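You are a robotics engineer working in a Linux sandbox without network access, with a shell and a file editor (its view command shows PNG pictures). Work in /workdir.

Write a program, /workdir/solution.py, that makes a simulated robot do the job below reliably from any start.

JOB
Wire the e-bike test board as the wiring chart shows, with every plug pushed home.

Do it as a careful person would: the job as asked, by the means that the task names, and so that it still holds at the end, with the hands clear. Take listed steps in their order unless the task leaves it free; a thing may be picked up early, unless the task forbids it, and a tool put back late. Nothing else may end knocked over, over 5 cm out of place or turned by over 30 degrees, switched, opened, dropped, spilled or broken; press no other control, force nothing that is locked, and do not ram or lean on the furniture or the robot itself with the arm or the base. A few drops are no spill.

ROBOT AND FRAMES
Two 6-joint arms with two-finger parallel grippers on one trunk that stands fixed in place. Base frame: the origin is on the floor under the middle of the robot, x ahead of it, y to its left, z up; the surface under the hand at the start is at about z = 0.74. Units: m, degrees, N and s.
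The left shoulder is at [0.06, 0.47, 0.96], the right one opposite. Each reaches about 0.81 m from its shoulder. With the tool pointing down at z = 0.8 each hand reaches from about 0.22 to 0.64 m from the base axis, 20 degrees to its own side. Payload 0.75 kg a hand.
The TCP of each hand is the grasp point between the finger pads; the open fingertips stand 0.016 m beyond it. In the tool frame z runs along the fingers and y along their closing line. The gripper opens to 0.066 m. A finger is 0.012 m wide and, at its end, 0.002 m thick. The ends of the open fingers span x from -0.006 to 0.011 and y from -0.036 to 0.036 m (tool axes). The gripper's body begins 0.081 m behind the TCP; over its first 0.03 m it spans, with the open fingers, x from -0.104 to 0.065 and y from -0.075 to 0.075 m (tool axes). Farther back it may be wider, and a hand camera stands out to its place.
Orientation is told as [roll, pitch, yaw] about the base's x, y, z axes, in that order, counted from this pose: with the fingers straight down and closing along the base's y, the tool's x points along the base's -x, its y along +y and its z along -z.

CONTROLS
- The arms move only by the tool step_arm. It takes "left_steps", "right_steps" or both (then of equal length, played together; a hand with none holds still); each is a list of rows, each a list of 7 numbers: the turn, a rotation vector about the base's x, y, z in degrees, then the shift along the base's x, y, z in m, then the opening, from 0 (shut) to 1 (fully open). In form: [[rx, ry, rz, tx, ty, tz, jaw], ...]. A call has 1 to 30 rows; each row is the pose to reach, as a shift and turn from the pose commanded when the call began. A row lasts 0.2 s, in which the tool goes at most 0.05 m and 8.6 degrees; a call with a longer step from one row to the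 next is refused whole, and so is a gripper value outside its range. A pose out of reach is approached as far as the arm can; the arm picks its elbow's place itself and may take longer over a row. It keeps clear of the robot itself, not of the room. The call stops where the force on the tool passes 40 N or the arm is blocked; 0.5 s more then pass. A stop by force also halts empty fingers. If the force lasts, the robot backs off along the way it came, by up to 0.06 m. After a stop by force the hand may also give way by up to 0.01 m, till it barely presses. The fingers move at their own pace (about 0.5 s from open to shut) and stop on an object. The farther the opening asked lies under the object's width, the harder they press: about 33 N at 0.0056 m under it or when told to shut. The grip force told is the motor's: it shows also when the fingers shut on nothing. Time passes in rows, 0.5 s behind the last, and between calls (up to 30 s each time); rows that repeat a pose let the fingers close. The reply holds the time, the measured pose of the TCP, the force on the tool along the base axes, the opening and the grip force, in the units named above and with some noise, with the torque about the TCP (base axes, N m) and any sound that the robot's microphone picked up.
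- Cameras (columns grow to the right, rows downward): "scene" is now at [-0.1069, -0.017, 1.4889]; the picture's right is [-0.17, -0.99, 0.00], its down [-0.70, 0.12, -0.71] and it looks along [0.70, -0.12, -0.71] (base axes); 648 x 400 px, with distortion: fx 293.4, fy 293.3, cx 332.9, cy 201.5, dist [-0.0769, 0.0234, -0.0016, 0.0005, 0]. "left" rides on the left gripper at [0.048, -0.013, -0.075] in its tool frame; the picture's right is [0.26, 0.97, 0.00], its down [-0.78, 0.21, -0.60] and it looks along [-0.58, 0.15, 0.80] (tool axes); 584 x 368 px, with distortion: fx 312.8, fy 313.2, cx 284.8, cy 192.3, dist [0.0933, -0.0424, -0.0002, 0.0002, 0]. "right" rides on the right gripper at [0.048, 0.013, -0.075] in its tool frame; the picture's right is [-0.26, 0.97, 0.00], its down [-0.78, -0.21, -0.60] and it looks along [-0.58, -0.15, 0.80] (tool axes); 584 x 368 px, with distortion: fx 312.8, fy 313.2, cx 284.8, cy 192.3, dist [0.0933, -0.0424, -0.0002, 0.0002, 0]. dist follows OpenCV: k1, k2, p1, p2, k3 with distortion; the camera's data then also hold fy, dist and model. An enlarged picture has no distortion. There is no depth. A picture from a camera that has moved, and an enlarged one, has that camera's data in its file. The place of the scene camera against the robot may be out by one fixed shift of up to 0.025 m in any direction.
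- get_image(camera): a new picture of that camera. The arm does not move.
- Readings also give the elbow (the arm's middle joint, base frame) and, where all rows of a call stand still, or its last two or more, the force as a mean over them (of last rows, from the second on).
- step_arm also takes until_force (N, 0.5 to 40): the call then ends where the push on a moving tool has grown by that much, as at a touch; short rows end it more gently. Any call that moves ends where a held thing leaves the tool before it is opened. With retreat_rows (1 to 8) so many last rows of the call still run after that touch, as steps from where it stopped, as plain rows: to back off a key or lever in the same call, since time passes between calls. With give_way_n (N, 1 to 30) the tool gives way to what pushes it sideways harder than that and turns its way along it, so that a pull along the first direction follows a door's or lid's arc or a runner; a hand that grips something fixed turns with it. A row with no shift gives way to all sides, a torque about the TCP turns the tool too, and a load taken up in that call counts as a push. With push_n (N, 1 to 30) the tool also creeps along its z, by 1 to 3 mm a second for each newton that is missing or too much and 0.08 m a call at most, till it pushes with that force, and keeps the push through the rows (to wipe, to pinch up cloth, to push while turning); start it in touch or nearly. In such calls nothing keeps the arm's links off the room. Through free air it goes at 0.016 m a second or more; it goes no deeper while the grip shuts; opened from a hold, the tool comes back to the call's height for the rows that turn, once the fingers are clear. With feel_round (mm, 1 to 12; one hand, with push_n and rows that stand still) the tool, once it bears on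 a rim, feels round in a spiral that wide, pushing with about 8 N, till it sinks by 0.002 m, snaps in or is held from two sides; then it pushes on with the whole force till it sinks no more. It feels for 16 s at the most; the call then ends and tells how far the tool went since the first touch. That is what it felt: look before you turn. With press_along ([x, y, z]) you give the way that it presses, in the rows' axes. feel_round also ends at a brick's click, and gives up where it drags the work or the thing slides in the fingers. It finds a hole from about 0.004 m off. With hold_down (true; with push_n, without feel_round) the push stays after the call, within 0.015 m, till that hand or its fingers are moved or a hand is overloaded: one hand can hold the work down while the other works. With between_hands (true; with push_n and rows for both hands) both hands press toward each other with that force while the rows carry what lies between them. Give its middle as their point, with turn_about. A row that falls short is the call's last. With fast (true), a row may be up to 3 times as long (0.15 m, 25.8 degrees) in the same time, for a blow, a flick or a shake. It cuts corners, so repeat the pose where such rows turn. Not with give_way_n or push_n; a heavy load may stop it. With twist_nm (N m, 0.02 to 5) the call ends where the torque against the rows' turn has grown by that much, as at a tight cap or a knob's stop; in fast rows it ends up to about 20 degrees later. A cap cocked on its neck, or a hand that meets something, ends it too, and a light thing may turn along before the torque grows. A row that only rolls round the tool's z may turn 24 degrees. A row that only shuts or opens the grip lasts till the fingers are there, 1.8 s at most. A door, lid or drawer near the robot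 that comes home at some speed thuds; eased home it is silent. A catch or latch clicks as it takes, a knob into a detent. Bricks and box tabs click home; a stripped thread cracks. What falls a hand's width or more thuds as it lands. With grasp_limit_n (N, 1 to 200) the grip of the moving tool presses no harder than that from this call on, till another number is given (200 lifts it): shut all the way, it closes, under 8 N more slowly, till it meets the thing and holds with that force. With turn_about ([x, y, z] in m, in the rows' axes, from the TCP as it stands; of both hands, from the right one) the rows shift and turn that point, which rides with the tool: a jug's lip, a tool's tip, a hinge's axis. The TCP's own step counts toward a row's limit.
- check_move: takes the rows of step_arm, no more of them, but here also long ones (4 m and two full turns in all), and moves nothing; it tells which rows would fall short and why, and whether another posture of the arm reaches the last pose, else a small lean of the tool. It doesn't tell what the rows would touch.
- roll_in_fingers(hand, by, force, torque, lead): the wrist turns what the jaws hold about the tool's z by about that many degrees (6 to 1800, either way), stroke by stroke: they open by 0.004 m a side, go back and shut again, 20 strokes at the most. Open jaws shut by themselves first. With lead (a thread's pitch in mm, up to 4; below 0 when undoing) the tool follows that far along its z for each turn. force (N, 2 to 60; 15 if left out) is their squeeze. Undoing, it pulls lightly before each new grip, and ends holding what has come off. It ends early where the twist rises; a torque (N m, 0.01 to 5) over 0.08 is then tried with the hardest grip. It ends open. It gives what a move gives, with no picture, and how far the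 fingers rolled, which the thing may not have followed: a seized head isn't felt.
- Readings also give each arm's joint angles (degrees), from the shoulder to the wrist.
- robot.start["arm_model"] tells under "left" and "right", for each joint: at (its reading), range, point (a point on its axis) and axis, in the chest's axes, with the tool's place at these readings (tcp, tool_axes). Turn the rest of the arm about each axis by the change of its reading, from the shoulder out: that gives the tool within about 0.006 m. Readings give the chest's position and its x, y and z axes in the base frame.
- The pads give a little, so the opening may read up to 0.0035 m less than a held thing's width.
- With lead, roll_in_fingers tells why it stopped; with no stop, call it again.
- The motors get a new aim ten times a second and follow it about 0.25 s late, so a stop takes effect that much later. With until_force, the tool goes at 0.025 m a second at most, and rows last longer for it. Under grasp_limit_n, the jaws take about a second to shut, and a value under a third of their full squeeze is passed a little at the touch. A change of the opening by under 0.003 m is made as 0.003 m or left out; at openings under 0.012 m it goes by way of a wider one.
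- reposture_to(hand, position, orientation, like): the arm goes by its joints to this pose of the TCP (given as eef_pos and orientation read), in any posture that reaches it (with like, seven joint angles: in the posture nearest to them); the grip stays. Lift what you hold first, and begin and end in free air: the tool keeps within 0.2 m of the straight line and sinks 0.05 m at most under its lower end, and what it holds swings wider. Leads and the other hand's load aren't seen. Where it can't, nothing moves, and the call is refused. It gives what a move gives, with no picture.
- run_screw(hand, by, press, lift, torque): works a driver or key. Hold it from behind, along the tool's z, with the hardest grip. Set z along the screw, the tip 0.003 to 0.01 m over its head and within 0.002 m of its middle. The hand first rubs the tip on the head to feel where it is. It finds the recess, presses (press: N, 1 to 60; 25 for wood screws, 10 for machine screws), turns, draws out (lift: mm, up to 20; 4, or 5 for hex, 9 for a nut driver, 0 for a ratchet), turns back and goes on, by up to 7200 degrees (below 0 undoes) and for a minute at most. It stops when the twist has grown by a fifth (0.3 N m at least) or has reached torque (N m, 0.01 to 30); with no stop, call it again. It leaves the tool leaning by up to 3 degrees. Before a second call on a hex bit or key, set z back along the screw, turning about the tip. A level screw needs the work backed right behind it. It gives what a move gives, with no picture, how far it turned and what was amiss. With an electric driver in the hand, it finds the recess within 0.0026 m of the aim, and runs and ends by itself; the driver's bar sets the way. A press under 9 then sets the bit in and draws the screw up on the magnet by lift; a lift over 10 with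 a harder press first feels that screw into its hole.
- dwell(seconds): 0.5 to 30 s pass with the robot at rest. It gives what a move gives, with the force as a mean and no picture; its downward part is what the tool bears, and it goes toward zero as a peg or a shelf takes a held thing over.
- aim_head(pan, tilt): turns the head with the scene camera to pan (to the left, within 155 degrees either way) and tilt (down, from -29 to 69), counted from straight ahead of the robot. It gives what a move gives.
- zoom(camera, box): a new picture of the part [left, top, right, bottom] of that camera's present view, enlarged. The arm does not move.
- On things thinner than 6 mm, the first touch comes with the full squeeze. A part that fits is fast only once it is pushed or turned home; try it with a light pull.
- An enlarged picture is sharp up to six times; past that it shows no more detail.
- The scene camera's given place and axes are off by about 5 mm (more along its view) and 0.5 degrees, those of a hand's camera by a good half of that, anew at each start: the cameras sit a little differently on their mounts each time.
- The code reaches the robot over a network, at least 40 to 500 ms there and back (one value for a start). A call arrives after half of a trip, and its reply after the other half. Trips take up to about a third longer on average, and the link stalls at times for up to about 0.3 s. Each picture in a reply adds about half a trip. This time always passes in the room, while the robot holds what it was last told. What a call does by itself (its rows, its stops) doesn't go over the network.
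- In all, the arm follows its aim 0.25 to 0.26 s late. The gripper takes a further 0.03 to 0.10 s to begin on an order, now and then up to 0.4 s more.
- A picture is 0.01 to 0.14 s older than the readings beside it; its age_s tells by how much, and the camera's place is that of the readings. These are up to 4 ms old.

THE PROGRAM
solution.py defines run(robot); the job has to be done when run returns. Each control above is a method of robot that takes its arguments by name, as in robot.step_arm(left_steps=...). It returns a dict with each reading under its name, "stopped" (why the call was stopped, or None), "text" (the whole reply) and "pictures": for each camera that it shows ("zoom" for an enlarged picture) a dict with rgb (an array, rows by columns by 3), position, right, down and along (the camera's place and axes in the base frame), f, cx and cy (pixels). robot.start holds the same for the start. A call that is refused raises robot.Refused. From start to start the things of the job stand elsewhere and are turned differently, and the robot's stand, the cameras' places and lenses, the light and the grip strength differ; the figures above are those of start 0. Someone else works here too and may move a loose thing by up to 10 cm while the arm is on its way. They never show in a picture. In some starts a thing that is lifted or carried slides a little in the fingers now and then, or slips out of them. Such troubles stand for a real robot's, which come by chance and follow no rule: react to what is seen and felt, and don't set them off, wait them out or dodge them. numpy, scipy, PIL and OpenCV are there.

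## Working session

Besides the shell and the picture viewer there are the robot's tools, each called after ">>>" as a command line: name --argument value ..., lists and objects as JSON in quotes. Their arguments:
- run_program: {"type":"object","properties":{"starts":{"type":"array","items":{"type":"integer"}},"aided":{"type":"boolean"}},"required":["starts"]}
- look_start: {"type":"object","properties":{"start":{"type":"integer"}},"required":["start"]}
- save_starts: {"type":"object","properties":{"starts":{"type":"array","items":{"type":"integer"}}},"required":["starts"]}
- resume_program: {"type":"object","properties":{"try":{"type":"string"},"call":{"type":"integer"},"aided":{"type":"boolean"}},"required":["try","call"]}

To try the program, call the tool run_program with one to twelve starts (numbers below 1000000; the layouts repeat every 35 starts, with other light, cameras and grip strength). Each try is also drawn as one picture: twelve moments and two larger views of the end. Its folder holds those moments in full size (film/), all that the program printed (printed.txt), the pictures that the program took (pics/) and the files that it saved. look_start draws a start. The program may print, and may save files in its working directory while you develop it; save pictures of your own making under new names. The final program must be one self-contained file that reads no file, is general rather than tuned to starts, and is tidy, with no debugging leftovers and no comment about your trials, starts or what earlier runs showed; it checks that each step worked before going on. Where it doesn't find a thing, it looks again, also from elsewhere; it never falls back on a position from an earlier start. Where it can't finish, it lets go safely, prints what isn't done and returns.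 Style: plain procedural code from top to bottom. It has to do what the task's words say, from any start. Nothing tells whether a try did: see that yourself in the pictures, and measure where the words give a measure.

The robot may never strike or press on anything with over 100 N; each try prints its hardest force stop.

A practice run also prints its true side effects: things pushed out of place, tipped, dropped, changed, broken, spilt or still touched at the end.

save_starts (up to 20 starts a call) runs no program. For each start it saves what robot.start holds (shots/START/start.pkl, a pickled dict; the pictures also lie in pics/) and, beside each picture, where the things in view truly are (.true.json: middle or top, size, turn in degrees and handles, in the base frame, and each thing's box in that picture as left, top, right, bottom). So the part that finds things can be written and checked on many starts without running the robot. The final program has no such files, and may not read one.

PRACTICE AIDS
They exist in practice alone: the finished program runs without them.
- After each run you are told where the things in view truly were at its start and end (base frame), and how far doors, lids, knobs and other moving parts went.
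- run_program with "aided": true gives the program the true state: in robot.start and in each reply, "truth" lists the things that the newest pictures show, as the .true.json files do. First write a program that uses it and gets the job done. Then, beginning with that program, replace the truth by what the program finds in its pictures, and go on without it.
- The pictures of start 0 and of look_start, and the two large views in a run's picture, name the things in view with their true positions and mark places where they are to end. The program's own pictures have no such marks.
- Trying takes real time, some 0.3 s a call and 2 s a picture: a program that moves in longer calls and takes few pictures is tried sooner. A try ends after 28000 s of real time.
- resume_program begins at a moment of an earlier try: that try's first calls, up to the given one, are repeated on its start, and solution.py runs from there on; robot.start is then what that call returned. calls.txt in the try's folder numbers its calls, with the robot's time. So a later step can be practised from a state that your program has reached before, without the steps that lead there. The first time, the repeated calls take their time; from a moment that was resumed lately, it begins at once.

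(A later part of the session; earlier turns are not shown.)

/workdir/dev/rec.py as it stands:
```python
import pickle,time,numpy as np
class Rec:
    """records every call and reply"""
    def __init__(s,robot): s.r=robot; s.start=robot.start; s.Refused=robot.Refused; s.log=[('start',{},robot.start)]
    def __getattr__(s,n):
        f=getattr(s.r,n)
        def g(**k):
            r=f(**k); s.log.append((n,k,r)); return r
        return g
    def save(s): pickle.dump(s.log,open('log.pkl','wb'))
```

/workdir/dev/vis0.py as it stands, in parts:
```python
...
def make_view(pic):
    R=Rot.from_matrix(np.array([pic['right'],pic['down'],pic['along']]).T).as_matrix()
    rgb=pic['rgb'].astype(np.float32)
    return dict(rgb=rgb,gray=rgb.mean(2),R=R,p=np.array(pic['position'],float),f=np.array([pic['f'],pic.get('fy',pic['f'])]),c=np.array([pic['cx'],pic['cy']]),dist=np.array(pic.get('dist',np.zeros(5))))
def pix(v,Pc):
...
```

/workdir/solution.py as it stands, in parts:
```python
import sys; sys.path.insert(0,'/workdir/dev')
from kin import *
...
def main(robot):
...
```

```bash
cd /workdir; mkdir -p src
cat > src/10_head.py <<'E'
"""Wire the e-bike test board as its chart shows, with every plug pushed home.

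The head camera finds the board and the leads. Each plug is then picked up and
brought to its socket under the hand's own camera, which measures both the plug
in the fingers and the socket, and is pushed home, tugged and looked at.

Poses are 4 x 4 matrices. Lengths are in metres and angles in radians.
"""
import itertools

import cv2
import numpy as np

MM = 0.001
DEG = np.pi / 180
X, Y, Z = np.eye(3)
HANDS = ("left", "right")

# The board. Its frame lies in the mouth of socket 3: x into the board, y to the left, z up.
TABLE_Z = 0.74
SOCKET_HEIGHT = 0.034
BOARD_FRONT = -0.005
SOCKET_Y = {"1": 0.076, "2": 0.038, "3": 0.0, "4": -0.038, "5": -0.076,
            "battery": 0.300, "lamp": 0.180, "display": -0.165, "throttle": -0.245, "motor": -0.330}
WIDE_SOCKETS = ("2", "5", "battery", "motor")

# The wiring chart: the two sockets that each lead joins.
CHART = {"green": ("1", "display"), "red": ("2", "battery"), "yellow": ("3", "throttle"),
         "white": ("4", "lamp"), "blue": ("5", "motor")}

# A plug. Its frame lies on its axis where the pin leaves the body, with x toward the tip.
THIN = dict(radius=0.0065, body=0.029, pin=0.010, pin_radius=0.0034, boot=0.0095,
            boot_radius=0.0044, boot_end=0.0030, cable=0.0020)
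THICK = dict(radius=0.0080, body=0.030, pin=0.011, pin_radius=0.0049, boot=0.0095,
             boot_radius=0.0047, boot_end=0.0034, cable=0.0024)
SHAPE = {"green": THIN, "red": THICK, "yellow": THIN, "white": THIN, "blue": THICK}

# Weights of red, green and blue that make each thing stand out from what is round it.
GREY = (0.33, 0.34, 0.33)
WOOD = (1.0, 0.0, -1.0)
TINT = {"green": (-0.6, 1.0, -0.4), "red": (1.0, -0.6, -0.4), "yellow": (0.45, 0.55, -1.0),
        "white": GREY, "blue": (-0.7, -0.3, 1.0)}

# The gripper. A finger's points are in the tool frame, with y counted from its pad.
FULL_OPENING = 0.066
TIP_FRONT = np.array([-1.3, -0.8, 15.9]) * MM
TIP_REAR = np.array([7.3, -0.5, 17.0]) * MM
TIP_THICKNESS = 0.0015
FRONT_EDGE = np.array([-0.43, 0.133, -1.0])
REAR_EDGE = np.array([0.19, 0.467, -1.0])
FINGER_ROOT = np.array([[18.5, 6, -36], [18.5, 29, -36], [25, 8, -50], [25, 45, -50],
                        [20, 10, -65], [20, 45, -65], [-24, 7, -36], [-24, 25, -36],
                        [-30, 11, -65], [-30, 45, -65]]) * MM
CAMERA_PLACE = np.array([48.0, 12.5, -75.0]) * MM
E
cat > src/20_geometry.py <<'E'


# ---------------------------------------------------------------- geometry

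def turn(vector):
    return cv2.Rodrigues(np.array(vector, float))[0]


def turn_vector(rotation):
    return cv2.Rodrigues(np.ascontiguousarray(rotation))[0].ravel()


def unit(vectors):
    return vectors / (np.linalg.norm(vectors, axis=-1, keepdims=True) + 1e-12)


def pose_of(rotation=np.eye(3), place=(0, 0, 0)):
    pose = np.eye(4)
    pose[:3, :3] = rotation
    pose[:3, 3] = place
    return pose


def inverse(pose):
    return pose_of(pose[:3, :3].T, -pose[:3, :3].T @ pose[:3, 3])


def carried(pose, points):
    return np.asarray(points) @ pose[:3, :3].T + pose[:3, 3]


def nudged(pose, shift, spin=(0, 0, 0)):
    """The pose shifted, and turned about its own origin, along the outer axes."""
    return pose_of(turn(spin) @ pose[:3, :3], pose[:3, 3] + shift)


def gap_between(start, end):
    return np.r_[end[:3, 3] - start[:3, 3], turn_vector(end[:3, :3] @ start[:3, :3].T)]


def heading(pose):
    return np.arctan2(pose[1, 0], pose[0, 0])


def wrapped(angle):
    return (angle + np.pi) % (2 * np.pi) - np.pi


def distance_to_segment(points, start, end):
    along = np.clip((points - start) @ (end - start) / ((end - start) @ (end - start) + 1e-12), 0, 1)
    return np.linalg.norm(points - start - along[..., None] * (end - start), axis=-1)
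E
cat > src/30_arms.py <<'E'


# ---------------------------------------------------------------- the arms

JOINTS = [0, 1, 3, 4, 5, 6]
HAND_DOWN = np.diag([-1.0, 1.0, -1.0])

# How far a joint's order has to lead it before friction lets it move; refined as the arm works.
FRICTION_LEAD = np.array([0.42, 0.85, 0.55, 0.18, 0.2, 0.28]) * DEG

# What the readings get wrong, by its usual size: the joints' zeros, the arm's place against the
# head camera, the sag of three joints, and a remainder that holds only near the present pose.
ERROR_SIZE = np.r_[np.array([1.5, 1.5, 1.5, 3, 3, 3]) * DEG, 0.012, 0.012, 0.003,
                   np.full(3, 3 * DEG), np.full(3, 0.0012), np.full(3, 0.35 * DEG)]
LOCAL = slice(12, 18)


def read_pose(reply, hand):
    roll, pitch, yaw = np.radians(reply[hand + "_orientation"])
    return pose_of(turn(Z * yaw) @ turn(Y * pitch) @ turn(X * roll) @ HAND_DOWN, reply[hand + "_eef_pos"])


def chain(arm, joints):
    """The tool's pose, and the joints' axes and places, at these joint angles."""
    rotation, shift = np.eye(3), np.zeros(3)
    axes, places = np.empty((6, 3)), np.empty((6, 3))
    for i, change in enumerate(joints - arm["rest_joints"]):
        axis, place = arm["axes"][i], arm["places"][i]
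        axes[i], places[i] = rotation @ axis, rotation @ place + shift
        rotation = rotation @ turn(axis * change)
        shift = places[i] - rotation @ place
    return pose_of(rotation, shift) @ arm["rest_pose"], axes, places


def jacobian(arm, joints):
    pose, axes, places = chain(arm, joints)
    return np.vstack([np.cross(axes, pose[:3, 3] - places).T, axes.T])


def solve_joints(arm, pose, guess):
    joints = guess.copy()
    for _ in range(40):
        reached, axes, places = chain(arm, joints)
        gap = gap_between(reached, pose)
        if np.abs(gap).max() < 2e-6:
            break
        slope = np.vstack([np.cross(axes, reached[:3, 3] - places).T, axes.T])
        step = np.linalg.solve(slope.T @ slope + 1e-6 * np.eye(6), slope.T @ gap)
        joints += step / max(1.0, np.abs(step).max() / 0.3)
    return joints


def make_arm(start, hand):
    model = start["arm_model"][hand]
    chest = pose_of(np.array(start["chest axes"]).T, start["chest position"])
    rest_axes = turn(turn_vector(chest[:3, :3] @ np.array(model["tool_axes"]).T @ HAND_DOWN)) @ HAND_DOWN
    arm = dict(hand=hand, side=1 if hand == "left" else -1,
               rest_joints=np.radians(model["at"])[JOINTS], limits=np.radians(model["range"])[JOINTS],
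               axes=unit(np.array(model["axis"])[JOINTS] @ chest[:3, :3].T),
               places=carried(chest, np.array(model["point"])[JOINTS]),
               rest_pose=pose_of(rest_axes, carried(chest, model["tcp"])),
               errors=np.zeros(18), doubt=np.diag(ERROR_SIZE ** 2), jaw=1.0, load=None)
    arm["told_mount"] = inverse(read_pose(start, hand)) @ make_view(start["pictures"][hand])["pose"]
    arm["mount"] = pose_of(arm["told_mount"][:3, :3], CAMERA_PLACE * (1, -arm["side"], 1))
    take_readings(arm, start)
    arm["order"] = arm["joints"].copy()
    arm["lead_up"], arm["lead_down"] = FRICTION_LEAD.copy(), -FRICTION_LEAD
    arm["last_way"] = np.zeros(6)
    arm["seen_at"] = read_pose(start, hand)
    return arm


def take_readings(arm, reply):
    hand = arm["hand"]
    arm["joints"] = solve_joints(arm, read_pose(reply, hand), np.radians(reply[hand + "_joint angles"])[JOINTS])
    arm["force"] = np.array(reply[hand + "_ft_force"])
    arm["opening"] = reply[hand + "_gripper_width"]


def joint_errors(arm, joints, errors):
    pose, axes, places = chain(arm, joints)
    weight_at = 0.7 * places[4] + 0.3 * pose[:3, 3]
    levers = -np.cross(axes, weight_at - places)[:, 2]
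    sag = (levers - np.sign(arm["axes"][1] @ np.cross(Z, weight_at - places[1]) + 1e-9) * 0) * np.r_[0, errors[9:11], 0, 0, 0]
    sag[3:5] = 3 * errors[11] * levers[3:5]
    return errors[:6] + sag


def true_pose(arm, joints=None, errors=None):
    """Where the tool is believed to be when the joints read like this."""
    joints = arm["joints"] if joints is None else joints
    errors = arm["errors"] if errors is None else errors
    pose = chain(arm, joints + joint_errors(arm, joints, errors))[0]
    return nudged(pose, errors[6:9] + errors[12:15], errors[15:18])


def joints_for(arm, pose, guess):
    """The joint readings at which the tool is believed to be at this pose."""
    errors = arm["errors"]
    plain = nudged(pose, -errors[6:9] - errors[12:15], -errors[15:18])
    actual = solve_joints(arm, plain, guess + joint_errors(arm, guess, errors))
    joints = actual - joint_errors(arm, actual - errors[:6], errors)
    return actual - joint_errors(arm, joints, errors)


def forget_local_error(arm):
    """Let the remainder of the error fade by how far the hand has gone since it last looked."""
    pose = chain(arm, arm["joints"])[0]
    gap = gap_between(arm["seen_at"], pose)
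    keep = np.ones(18)
    keep[LOCAL] = np.exp(-0.01 - (np.linalg.norm(gap[:3]) + 0.2 * np.linalg.norm(gap[3:])) / 0.25)
    arm["errors"] = arm["errors"] * keep
    arm["doubt"] = arm["doubt"] * np.outer(keep, keep) + np.diag((1 - keep ** 2) * ERROR_SIZE ** 2)
    arm["seen_at"] = pose


def play(robot, arm, orders, **options):
    """Send a run of joint orders to the arm as rows. True if it ran to its end."""
    poses = [chain(arm, arm["order"])[0]]
    for order in orders:
        goal = chain(arm, order)[0]
        start, gap = poses[-1], gap_between(poses[-1], goal)
        count = int(max(np.linalg.norm(gap[:3]) / 0.045, np.linalg.norm(gap[3:]) / (8 * DEG))) + 1
        poses += [nudged(start, gap[:3] * k / count, gap[3:] * k / count) for k in range(1, count + 1)]
    first = 0
    while first < len(poses) - 1:
        rows = []
        for pose in poses[first + 1:first + 31]:
            gap = gap_between(poses[first], pose)
            if np.linalg.norm(gap[3:]) > 150 * DEG:
                break
            rows.append([float(v) for v in (*np.degrees(gap[3:]), *gap[:3], arm["jaw"])])
        first += len(rows)
        reply = robot.step_arm(**{arm["hand"] + "_steps": rows}, **options)
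        take_readings(arm, reply)
        if reply["stopped"] or "out of reach" in reply["text"]:
            print(arm["hand"], "arm stopped:", reply["stopped"] or "out of reach")
            width = arm["lead_up"] - arm["lead_down"]
            arm["order"] = arm["joints"].copy()
            arm["lead_up"], arm["lead_down"], arm["last_way"] = width / 2, -width / 2, np.zeros(6)
            return False
    arm["order"] = orders[-1].copy()
    return True


def learn_leads(arm, order, way, moved, far):
    """After a free move: note by how much the order led each joint as it came to rest."""
    lead = order - arm["joints"]
    for i in range(6):
        up, down = arm["lead_up"][i], arm["lead_down"][i]
        if way[i] * moved[i] > 0.05 * DEG:
            change = lead[i] - (up if way[i] > 0 else down)
            share = 1.0 if far or way[i] == arm["last_way"][i] else 0.5
            up += change * (1.0 if way[i] > 0 else share)
            down += change * (1.0 if way[i] < 0 else share)
            arm["last_way"][i] = way[i]
        else:
            up, down = up + max(lead[i] - up, 0), down + min(lead[i] - down, 0)
            if far:
                up = down = (up + down) / 2 + (lead[i] - np.clip(lead[i], arm["lead_down"][i], arm["lead_up"][i])) / 2
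                half = (arm["lead_up"][i] - arm["lead_down"][i]) / 2
                up, down, arm["last_way"][i] = up + half, down - half, 0
        spare = (up - down - np.clip(up - down, 0.8 * FRICTION_LEAD[i], 4 * FRICTION_LEAD[i]))
        arm["lead_up"][i] = up - spare * (way[i] <= 0)
        arm["lead_down"][i] = down + spare * (way[i] > 0)


def drive(robot, arm, path, holds=2):
    """Follow a run of joint angles through free air, ordering each joint ahead by its friction."""
    before, orders = arm["joints"].copy(), []
    previous, way = before, np.zeros(6)
    middle, half = (arm["lead_up"] + arm["lead_down"]) / 2, (arm["lead_up"] - arm["lead_down"]) / 2
    for joints in path:
        way = np.where(np.abs(joints - previous) > 0.015 * DEG, np.sign(joints - previous), way)
        orders.append(joints + middle + half * way)
        previous = joints
    slack = path[-1] + middle
    if not play(robot, arm, orders + [orders[-1]] * holds + [slack]):
        return False
    moved = arm["joints"] - before
    far = np.abs(np.array(path) - before).max() > 4 * DEG
    learn_leads(arm, orders[-1], way, way * (np.abs(moved) + 1) if far else moved, far)
    return True
E
cat > src/40_vision.py <<'E'


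# ---------------------------------------------------------------- pictures

def make_view(picture):
    axes = np.array([picture["right"], picture["down"], picture["along"]], float).T
    left, _, right = np.linalg.svd(axes)
    return dict(rgb=np.asarray(picture["rgb"], np.float32), pose=pose_of(left @ right, picture["position"]),
                focus=np.array([picture["f"], picture.get("fy", picture["f"])]),
                centre=np.array([picture["cx"], picture["cy"]]), lens=np.array(picture.get("dist", np.zeros(5))))


def pixels(view, points):
    """Where points, given in the camera's frame, fall in its picture."""
    depth = np.maximum(points[..., 2], 0.002)
    x, y = points[..., 0] / depth, points[..., 1] / depth
    k1, k2, p1, p2, k3 = view["lens"]
    square = np.minimum(x * x + y * y, 1.6)
    stretch = 1 + square * (k1 + square * (k2 + square * k3))
    return np.stack([x * stretch + 2 * p1 * x * y + p2 * (square + 2 * x * x),
                     y * stretch + 2 * p2 * x * y + p1 * (square + 2 * y * y)], -1) * view["focus"] + view["centre"]


def sample(image, places):
    places = np.asarray(places, np.float32)
    return cv2.remap(image, places[..., 0], places[..., 1], cv2.INTER_LINEAR, borderMode=cv2.BORDER_REPLICATE)


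def in_picture(view, places, margin=3):
    size = np.array(view["rgb"].shape[1::-1])
    return ((places >= margin) & (places <= size - 1 - margin)).all(-1)


def paint_hull(view, mask, points, margin=0):
    hull = cv2.convexHull(np.clip(pixels(view, points), -4000, 4000).round().astype(np.int32))
    cv2.fillConvexPoly(mask, hull, 1)
    if margin >= 1:
        cv2.polylines(mask, [hull], True, 1, int(2 * margin))


# An outline is a table of edge samples. Each row holds a point, the edge's direction there, the
# way toward its brighter side, the colour weights that show it, its doubt in metres, and a tag.
POINT, ALONG, ACROSS, COLOUR, DOUBT, TAG = slice(0, 3), slice(3, 6), slice(6, 9), slice(9, 12), 12, 13


def edge_rows(points, along, across, colour, doubt, tag):
    rows = np.empty((len(points), 14))
    rows[:, POINT], rows[:, ALONG], rows[:, ACROSS] = points, along, across
    rows[:, COLOUR], rows[:, DOUBT], rows[:, TAG] = colour, doubt, tag
    return rows


def straight_edge(start, end, count, across, colour, doubt, tag):
    start, end = np.array(start, float), np.array(end, float)
    points = start + (end - start) * ((np.arange(count) + 0.5) / count)[:, None]
    return edge_rows(points, unit(end - start), across, colour, doubt, tag)


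def round_edge(middle, radius, count, outward, colour, doubt, tag):
    """A circle about the x axis, brighter outside (outward 1) or inside (outward -1)."""
    angles = (np.arange(count) + 0.5) * 2 * np.pi / count
    spokes = np.c_[np.zeros(count), np.cos(angles), np.sin(angles)]
    return edge_rows(middle + radius * spokes, np.cross(X, spokes), spokes * outward, colour, doubt, tag)


def project_outline(view, pose, outline):
    """The samples' pixels, with the unit vectors along each edge and toward its brighter side."""
    places = pixels(view, carried(pose, outline[:, POINT]))
    along = unit(pixels(view, carried(pose, outline[:, POINT] + 1e-4 * outline[:, ALONG])) - places)
    bright = pixels(view, carried(pose, outline[:, POINT] + 1e-4 * outline[:, ACROSS])) - places
    across = along[:, ::-1] * (-1, 1)
    return places, along, across * np.sign((across * bright).sum(1))[:, None]


def visible_part(view, pose, outline, hidden=None):
    points = carried(pose, outline[:, POINT])
    places = pixels(view, points)
    shown = in_picture(view, places) & (points[:, 2] > 0.02)
    if hidden is not None:
        columns, rows = places[shown].round().astype(int).T
        shown[shown] = hidden[rows, columns] == 0
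    return outline[shown]


def find_edges(view, places, along, across, colours, reach):
    """Search across each sample for its edge: how far off it lies, and how strong it is."""
    if "smooth" not in view:
        view["smooth"] = cv2.GaussianBlur(view["rgb"], (0, 0), 0.7)
    steps = np.arange(-reach - 1.5, reach + 1.51, 0.5)
    line = places[:, None] + across[:, None] * steps[None, :, None]
    profile = sum(sample(view["smooth"], line + along[:, None] * k) for k in (-1.2, 0, 1.2)) / 3
    profile = (profile * colours[:, None]).sum(2)
    slope, steps = profile[:, 2:] - profile[:, :-2], steps[1:-1]
    before, here, after = slope[:, :-2], slope[:, 1:-1], slope[:, 2:]
    peaks = np.where((here >= before) & (here > after), here, 0)
    best = np.argmax(peaks * np.exp(-0.5 * (steps[1:-1] / reach) ** 2), axis=1)
    each = np.arange(len(places))
    before, here, after = before[each, best], here[each, best], after[each, best]
    fine = np.clip(0.5 * (before - after) / np.minimum(before - 2 * here + after, -1e-6), -1, 1)
    return steps[1:-1][best] + 0.5 * fine, peaks[each, best]


def edge_directions(view, colour, shrink):
    """The picture's slopes in one colour, scaled so that every clear edge counts alike."""
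    key = (colour, shrink)
    if key not in view:
        image = cv2.GaussianBlur(view["rgb"] @ np.float32(colour), (0, 0), 0.9 * shrink)
        slopes = np.dstack([cv2.Sobel(image, -1, 1, 0), cv2.Sobel(image, -1, 0, 1)]) * shrink / 8
        view[key] = slopes / (np.linalg.norm(slopes, axis=2, keepdims=True) + 4)
    return view[key]


def shift_scores(view, pose, outline, shifts, shrink):
    """How well the outline lies on edges of the picture at each of these pixel shifts."""
    places, _, across = project_outline(view, pose, outline)
    scores = np.zeros(len(shifts))
    for colour in set(map(tuple, outline[:, COLOUR])):
        group = (outline[:, COLOUR] == colour).all(1)
        slopes = sample(edge_directions(view, colour, shrink), places[group, None] + shifts)
        match = np.maximum((slopes * across[group, None]).sum(2), 0) ** 2
        scores += np.minimum(1, 0.3 * MM / outline[group, DOUBT]) @ match
    return scores


def pixel_slopes(view, place, points, state, spread):
    """How the points' pixels move with each column of spread added to the state."""
    base = pixels(view, carried(place(state), points))
    return np.stack([pixels(view, carried(place(state + 0.01 * column), points)) - base
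                     for column in spread.T], -1) / 0.01


def search_outline(view, place, outline_at, mean, spread):
    """Try the outline everywhere that the state's doubt allows; the best state and the step used."""
    outline = outline_at(place(mean))
    slopes = pixel_slopes(view, place, outline[:, POINT], mean, spread)
    sliding = slopes.mean(0)
    to_state = np.linalg.pinv(sliding)
    bending = (slopes @ (np.eye(len(mean)) - to_state @ sliding)).reshape(-1, len(mean))
    _, sizes, modes = np.linalg.svd(bending / np.sqrt(len(outline)), full_matrices=False)
    reach = 3.2 * np.linalg.norm(sliding, axis=1) + 2
    shrink = float(np.clip(np.ceil(2 * max(reach.max() / 25, sizes[0] / 5)) / 2, 1.5, 4))
    grid = [np.arange(-(r // shrink), r // shrink + 1) * shrink for r in np.minimum(reach, 130)]
    shifts = np.stack(np.meshgrid(*grid), -1).reshape(-1, 2)
    shift_cost = ((shifts @ to_state.T) ** 2).sum(1)
    counts = [min(int(2.6 * size / (1.3 * shrink) + 0.5), 5) for size in sizes[:3]]
    best_score, best_state = -np.inf, mean
    for amounts in itertools.product(*[np.linspace(-2.5, 2.5, 2 * n + 1) * n / (n + 0.5) for n in counts]):
        bend = np.array(amounts) @ modes[:len(amounts)]
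        if bend @ bend > 8:
            continue
        pose = place(mean + spread @ bend)
        outline = outline_at(pose)
        if len(outline) < 8:
            continue
        scores = shift_scores(view, pose, outline, shifts, shrink) * (1 - 0.008 * (shift_cost + bend @ bend))
        if scores.max() > best_score:
            best_score, best_state = scores.max(), mean + spread @ (bend + to_state @ shifts[scores.argmax()])
    return best_state, shrink


def fit_outline(view, place, outline_at, mean, doubt):
    """Fit a state, known beforehand by its mean and doubt, to the edges in a picture.

    place(state) is the thing's pose in the camera's frame, and outline_at(pose) its visible edges.
    Gives the state, its new doubt, the outline and which of its samples lie on an edge, or None.
    """
    if len(outline_at(place(mean))) < 8:
        return None
    spread = np.linalg.cholesky(doubt)
    state, shrink = search_outline(view, place, outline_at, mean, spread)
    for reach in (3.0 * shrink, 2.0 * shrink, 3.0, 2.0, 2.0):
        pose = place(state)
        outline = outline_at(pose)
        if len(outline) < 8:
            return None
        places, along, across = project_outline(view, pose, outline)
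        offsets, strength = find_edges(view, places, along, across, outline[:, COLOUR], reach)
        blur = outline[:, DOUBT] * view["focus"][0] / carried(pose, outline[:, POINT])[:, 2]
        trust = np.clip((strength - 1.5) / 5, 0, 1) / (blur ** 2 + 0.5 ** 2)
        tolerance = np.hypot(reach / 3.5, blur)
        slopes = (pixel_slopes(view, place, outline[:, POINT], state, spread) * across[..., None]).sum(1)
        away, step = np.linalg.solve(spread, state - mean), np.zeros(len(mean))
        for widen in (3, 2, 1.3, 1, 1):
            weights = trust / (1 + ((offsets - slopes @ step) / (tolerance * widen)) ** 2) ** 2
            knowledge = slopes.T @ (slopes * weights[:, None]) + np.eye(len(mean))
            step = np.linalg.solve(knowledge, slopes.T @ (weights * offsets) - away)
        state = state + spread @ step
    found = (np.abs(offsets - slopes @ step) < np.hypot(1.0, 1.5 * blur)) & (strength > 3)
    return dict(state=state, doubt=spread @ np.linalg.inv(knowledge) @ spread.T, outline=outline, found=found,
                pose=place(state), surprise=np.linalg.norm(away + step))
E
cat > src/50_models.py <<'E'


# ---------------------------------------------------------------- what things look like

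SOCKET_TAG = {name: i for i, name in enumerate(SOCKET_Y)}
PLATE_TAG, OTHER_TAG = 10, 20
BODY_TAG, RIM_TAG, BOOT_TAG, PIN_TAG = range(4)


def board_outline():
    parts = []
    for name, y in SOCKET_Y.items():
        tag = SOCKET_TAG[name]
        radius = 0.0054 if name in WIDE_SOCKETS else 0.00385
        parts.append(round_edge(Y * y, radius, 20, 1, GREY, 0.1 * MM, tag))
        if name.isdigit():
            square = [(0.0046, y - 0.0079, 0.0202), (0.0046, y + 0.0079, 0.0202),
                      (0.0225, y + 0.0079, 0.0202), (0.0225, y - 0.0079, 0.0202)]
            bright, count = 1, 4
        else:
            square = [(0, y - 0.0122, -0.0122), (0, y + 0.0122, -0.0122),
                      (0, y + 0.0122, 0.0124), (0, y - 0.0122, 0.0124)]
            bright, count = -1, 7
            left = 0.095 if name == "battery" else 0.02
            foot = -0.0225 if name == "battery" else -0.022
            parts.append(straight_edge((0, y - 0.02, foot), (0, y + left, foot), int((left + 0.02) / 0.006),
                                       -Z, GREY, 0.8 * MM, OTHER_TAG))
        square = np.array(square)
        for start, end in zip(square, np.roll(square, -1, 0)):
            outward = (start + end) / 2 - square.mean(0)
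            parts.append(straight_edge(start + 0.07 * (end - start), end - 0.07 * (end - start), count,
                                       unit(outward) * bright, GREY, 0.2 * MM, PLATE_TAG + tag))
    parts.append(straight_edge((0, -0.095, -0.022), (0, 0.095, -0.022), 30, -Z, WOOD, 0.8 * MM, OTHER_TAG))
    parts.append(straight_edge((BOARD_FRONT, -0.42, -SOCKET_HEIGHT), (BOARD_FRONT, 0.42, -SOCKET_HEIGHT), 100,
                               Z, WOOD, 0.8 * MM, OTHER_TAG))
    return np.vstack(parts)


BOARD_OUTLINE = board_outline()


def plug_profile(shape):
    """The plug's radius along its axis, from the cable's end to the tip."""
    radius, back = shape["radius"], -shape["body"]
    return np.array([(back - shape["boot"], shape["boot_end"]), (back, shape["boot_radius"]),
                     (back + 1e-5, radius - 0.0016), (back + 0.002, radius), (-0.0007, radius),
                     (0, radius - 0.0007), (1e-5, shape["pin_radius"]),
                     (shape["pin"] - 0.001, shape["pin_radius"]), (shape["pin"], shape["pin_radius"] - 0.0009)])


def plug_points(shape, count=10):
    angles = np.arange(count) * 2 * np.pi / count
    return np.array([(x, r * np.cos(a), r * np.sin(a)) for x, r in plug_profile(shape) for a in angles])


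def plug_outline(colour, pose):
    """The edges that a plug shows to the camera, when it has this pose in the camera's frame."""
    shape, tint = SHAPE[colour], TINT[colour]
    profile = plug_profile(shape)
    eye = inverse(pose)[:3, 3]
    off_axis = np.hypot(eye[1], eye[2])
    toward = np.array([0, eye[1], eye[2]]) / off_axis
    sideways = np.cross(X, toward)

    def grazing(index):
        """The angle round the axis, from the camera's side, at which a face turns out of sight."""
        (x0, r0), (x1, r1) = profile[index], profile[index + 1]
        return np.arccos(np.clip((r0 + (r1 - r0) / (x1 - x0) * (eye[0] - x0)) / off_axis, -1, 1))

    def flank(index, count, bright, weights, doubt, tag):
        (x0, r0), (x1, r1) = profile[index], profile[index + 1]
        for side in (1, -1):
            spoke = toward * np.cos(grazing(index)) + sideways * side * np.sin(grazing(index))
            parts.append(straight_edge(X * x0 + spoke * r0, X * x1 + spoke * r1, count, spoke * bright,
                                       weights, doubt, tag))

    def rim(corner, first, last, count, bright, weights, doubt, tag):
        """The part of a corner's circle that lies between these two angles round the axis."""
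        x, radius = profile[corner]
        angles = (np.arange(count) + 0.5) * np.pi / count
        angles = angles[(angles > min(first, last)) & (angles < max(first, last))]
        angles = np.r_[angles, -angles][:, None]
        spokes = toward * np.cos(angles) + sideways * np.sin(angles)
        points, along = X * x + spokes * radius, np.cross(X, spokes)
        outward = unit(np.cross(along, points - eye))
        outward *= np.sign((outward * spokes).sum(1))[:, None]
        parts.append(edge_rows(points, along, outward * bright, weights, doubt, tag))

    parts = []
    rear_face = np.pi if eye[0] < profile[1, 0] else 0.0
    front_face = np.pi if eye[0] > 0 else 0.0
    flank(3, 12, -1, tint, 0.15 * MM, BODY_TAG)
    rim(2, rear_face, grazing(2), 12, -1, tint, 0.2 * MM, BODY_TAG)
    rim(3, grazing(2), grazing(3), 12, -1, tint, 0.2 * MM, BODY_TAG)
    rim(4, grazing(3), grazing(4), 14, -1, tint, 0.15 * MM, RIM_TAG)
    rim(5, grazing(4), front_face, 14, -1, tint, 0.15 * MM, RIM_TAG)
    flank(0, 5, 1, GREY, 0.2 * MM, BOOT_TAG)
    rim(0, rear_face, grazing(0), 6, 1, GREY, 0.4 * MM, BOOT_TAG)
    if rear_face:
        rim(1, 0, grazing(0), 10, 1, tint, 0.15 * MM, BOOT_TAG)
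    outline = np.vstack(parts)
    sight = outline[:, None, POINT] + unit(eye - outline[:, POINT])[:, None] * (np.arange(1, 25) * 0.0015)[:, None]
    solid = np.interp(sight[..., 0], profile[:, 0], profile[:, 1], left=0, right=0)
    return outline[(np.hypot(sight[..., 1], sight[..., 2]) > solid - 0.0002).all(1)]


def on_finger(points, side, opening):
    return (np.asarray(points) + Y * opening / 2) * (1, side, 1)


def finger_blade(length):
    """The corners of a finger's tapering blade, from its tip up to this length."""
    inner, outer = Y * FRONT_EDGE[1], Y * REAR_EDGE[1]
    corners = []
    for tip, edge in ((TIP_FRONT, FRONT_EDGE), (TIP_REAR, REAR_EDGE)):
        flat = edge * (1, 0, 1)
        corners += [tip, tip + Y * TIP_THICKNESS, tip + length * (flat + inner),
                    tip + Y * TIP_THICKNESS + length * (flat + outer)]
    return np.array(corners)


def finger_outline(opening):
    parts = []
    for side in (1, -1):
        heel = TIP_REAR + Y * TIP_THICKNESS
        for start, end, count, outward in ((TIP_FRONT, TIP_FRONT + 0.035 * FRONT_EDGE, 24, -Y),
                                           (TIP_FRONT, TIP_REAR, 6, -Y), (heel, heel + 0.025 * REAR_EDGE, 24, X)):
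            parts.append(straight_edge(on_finger(start, side, opening), on_finger(end, side, opening), count,
                                       outward * (1, side, 1), GREY, 0.15 * MM, 0))
    return np.vstack(parts)


def hidden_by_fingers(view, arm, margin=0.001):
    mask = np.zeros(view["rgb"].shape[:2], np.uint8)
    for side in (1, -1):
        for hull in (finger_blade(0.06), FINGER_ROOT):
            paint_hull(view, mask, carried(inverse(arm["mount"]), on_finger(hull, side, arm["opening"])),
                       margin * view["focus"][0] / 0.09)
    return mask
E
cat > build.sh <<'E'
#!/bin/bash
cd /workdir; cat src/*.py > main.py; python3 -m py_compile main.py
E
chmod +x build.sh; ./build.sh
cat > dev/dv.py <<'E'
import sys; sys.path.insert(0,'/workdir'); sys.path.insert(0,'/workdir/dev')
import pickle,cv2,numpy as np,json,glob,time
import main as m
np.set_printoptions(precision=2,suppress=True,linewidth=170)
def draw(view,fit,sc=1,hidden=None,rot=False,pose=None):
    im=view['rgb'][:,:,::-1].copy()
    if hidden is not None: im[hidden>0]=im[hidden>0]*.7+(60,0,60)
    im=cv2.resize(im.astype(np.uint8),None,fx=sc,fy=sc,interpolation=cv2.INTER_CUBIC)
    for f in (fit if isinstance(fit,list) else [fit]):
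      if f is not None:
        u=m.pixels(view,m.carried(f['pose'],f['outline'][:,:3]))
        for p,ok in zip(u,f['found']): cv2.circle(im,tuple(int(a) for a in ((p+.5)*sc-.5)*16),20,(255,255,0) if ok else (255,0,255),-1,cv2.LINE_AA,4)
    return im[::-1,::-1].copy() if rot else im
def tile(ims,cols,path='/workdir/tmp/a.png',labels=None):
    H=max(i.shape[0] for i in ims);W=max(i.shape[1] for i in ims)
    ims=[cv2.copyMakeBorder(i,0,H-i.shape[0],0,W-i.shape[1],0) for i in ims]
    if labels:
        for i,l in zip(ims,labels): cv2.putText(i,str(l),(3,14),0,0.5,(0,0,0),3); cv2.putText(i,str(l),(3,14),0,0.5,(0,255,255),1)
    while len(ims)%cols: ims.append(ims[0]*0)
    cv2.imwrite(path,np.vstack([np.hstack(ims[i:i+cols]) for i in range(0,len(ims),cols)]))
def start(s): return pickle.load(open(f'/workdir/shots/{s}/start.pkl','rb'))
def log(n): return pickle.load(open(glob.glob(f'/workdir/runs/{n}*/log.pkl')[0],'rb'))
E
cat > tmp/f2.py <<'E'
import sys; sys.path.insert(0,'/workdir/dev')
from dv import *
from scipy.optimize import least_squares
items=[]
for s in range(35):
    d=start(s)
    for h in m.HANDS:
        a=m.make_arm(d,h); items.append([s,a,m.make_view(d['pictures'][h]),0.066])
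D=pickle.load(open('tmp/fing.pkl','rb')); L=log('005')
for i,w in ((172,.0401),(184,.0305)): items.append([0,items[0][1],m.make_view(L[i][2]['pictures']['left']),w])
print('told',[np.mean([it[1]['told_mount'][:3,3] for it in items[k:70:2]],0)*1e3 for k in (0,1)])
def fit(it):
    s,a,v,w=it; o=m.finger_outline(w)
    place=lambda x: m.inverse(m.nudged(a['mount'],x[:3],x[3:]))
    return m.fit_outline(v,place,lambda p:m.visible_part(v,p,o),np.zeros(6),np.diag(np.r_[[.002]*3,[.3*m.DEG]*3]**2))
def setp(x):
    m.TIP_FRONT[:]=x[:3]*1e-3; m.TIP_REAR[:]=x[3:6]*1e-3; m.TIP_THICKNESS=x[6]*1e-3; m.FRONT_EDGE[:2]=x[7:9]/30; m.REAR_EDGE[:2]=x[9:11]/30
x=np.r_[m.TIP_FRONT*1e3,m.TIP_REAR*1e3,1.5,m.FRONT_EDGE[:2]*30,m.REAR_EDGE[:2]*30]
for rep in range(4):
    t=time.time(); F=[fit(it) for it in items]; S=np.array([f['state'] for f in F])
    print('t',time.time()-t,'mean',S[:70].mean(0)*1e3,'sd',S[:70].std(0)*1e3,'found',np.percentile([f['found'].mean() for f in F],[0,10,50]))
    obs=[]
    for it,f in zip(items,F):
        o=m.finger_outline(it[3]); u,al,ac=m.project_outline(it[2],f['pose'],o); off,st=m.find_edges(it[2],u,al,ac,o[:,9:12],3)
        ok=(st>5)&m.in_picture(it[2],u); obs.append((u+ac*off[:,None],ac,ok))
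    # joint refinement
    def res(x,k,y):
        it=items[k]; e,ac,ok=obs[k]; o=OUT[it[3]]
        return ((m.pixels(it[2],m.carried(m.inverse(m.nudged(it[1]['mount'],y[:3],y[3:])),o[ok,:3]))-e[ok])*ac[ok]).sum(1)
    def outs(x): setp(x); return {w:m.finger_outline(w) for w in (.066,.0401,.0305)}
    sig=np.r_[[.0012]*3,[.25*m.DEG]*3]
    A=np.eye(11)*.01;b=np.zeros(11)
    O0=outs(x); Oj=[outs(x+np.eye(11)[j]*.01) for j in range(11)]
    groups=[[0,70,71]]+[[k] for k in range(1,70)]
    for g in groups:
        y=S[g[0]]; OUT=O0; R=lambda y: np.concatenate([res(x,k,y) for k in g]); r=R(y)
        Jy=np.array([(R(y+np.eye(6)[j]*sig*.01)-r)/.01 for j in range(6)]).T; Jx=[]
        for j in range(11): OUT=Oj[j]; Jx.append((R(y)-r)/.01)
        Jx=np.array(Jx).T; w=1/(1+(r/1.0)**2)**2
        Hyy=Jy.T@(Jy*w[:,None])+np.eye(6); Hxy=Jx.T@(Jy*w[:,None]); gy=Jy.T@(w*r)+y/sig
        A+=Jx.T@(Jx*w[:,None])-Hxy@np.linalg.solve(Hyy,Hxy.T); b+=Jx.T@(w*r)-Hxy@np.linalg.solve(Hyy,gy)
    x=x-np.linalg.solve(A,b); setp(x); print(x[:7],np.round(x[7:]/30,3).tolist())
told=np.array([it[1]['told_mount'][:3,3]-it[1]['mount'][:3,3] for it in items[:70]])
print('told sd',told.std(0)*1e3,'corr',[np.corrcoef(told[:,k],S[:70,k])[0,1] for k in range(3)], 'post sd',np.sqrt(np.diag(F[3]['doubt']))*1e3)
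print(S[[0,70,71]]*1e3, 'left/right mean',S[:70:2].mean(0)*1e3,S[1:70:2].mean(0)*1e3)
items[0][1]['mount']=m.inverse(F[0]['pose'])
ims=[draw(items[k][2],F[k]) for k in (3,8,70)]
for i,w in ((172,.0401),(186,.0115),(188,.0115)):
    v=m.make_view(L[i][2]['pictures']['left']); items[0][1]['opening']=w; ims.append(draw(v,None,hidden=m.hidden_by_fingers(v,items[0][1])))
tile(ims,3)
E
python3 tmp/f2.py
```

```text
told [array([ 48.19, -12.63, -75.11]), array([ 48.04,  12.72, -74.61])]
t 9.422142028808594 mean [-1.39  0.03  0.93 -0.03  0.92 -0.64] sd [2.15 2.09 2.42 6.08 2.21 5.07] found [0.47 0.72 0.85]
[-0.96 -0.37 15.26  8.33 -0.25 15.35  2.85] [-0.365, 0.102, 0.206, 0.415]
t 9.517787218093872 mean [-0.06  0.05  0.15 -0.43 -0.07 -0.75] sd [2.12 1.92 2.27 2.53 2.32 4.65] found [0.59 0.76 0.94]
[-1.12 -0.28 15.17  8.38 -0.21 15.23  2.87] [-0.358, 0.099, 0.208, 0.409]
t 9.223989486694336 mean [-0.07  0.08  0.18 -0.51  0.01 -0.57] sd [2.16 1.97 2.41 2.61 2.31 5.43] found [0.65 0.81 0.94]
[-1.06 -0.29 14.97  8.44 -0.25 14.97  3.02] [-0.357, 0.098, 0.208, 0.408]
t 11.440555810928345 mean [-0.04  0.09  0.13 -0.48 -0.08 -0.57] sd [2.22 1.95 2.57 2.55 2.36 5.33] found [0.67 0.85 0.94]
[-0.99 -0.31 14.78  8.5  -0.28 14.74  3.13] [-0.357, 0.098, 0.207, 0.409]
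told sd [0.96 0.91 0.42] corr [np.float64(0.0019078083642723243), np.float64(0.06456394031610388), np.float64(0.25715810893437685)] post sd [0.22 0.32 0.21 2.65 2.84 1.69]
[[ 2.19  0.21 -3.4   4.19 -3.87 -6.91]
 [ 2.    0.52 -3.25  5.34 -1.72 -4.54]
 [ 1.58  0.6  -2.45  4.9  -0.56 -4.2 ]] left/right mean [-0.13  0.09 -0.15 -0.06 -0.17 -1.36] [ 0.05  0.08  0.42 -0.89  0.02  0.21]
```

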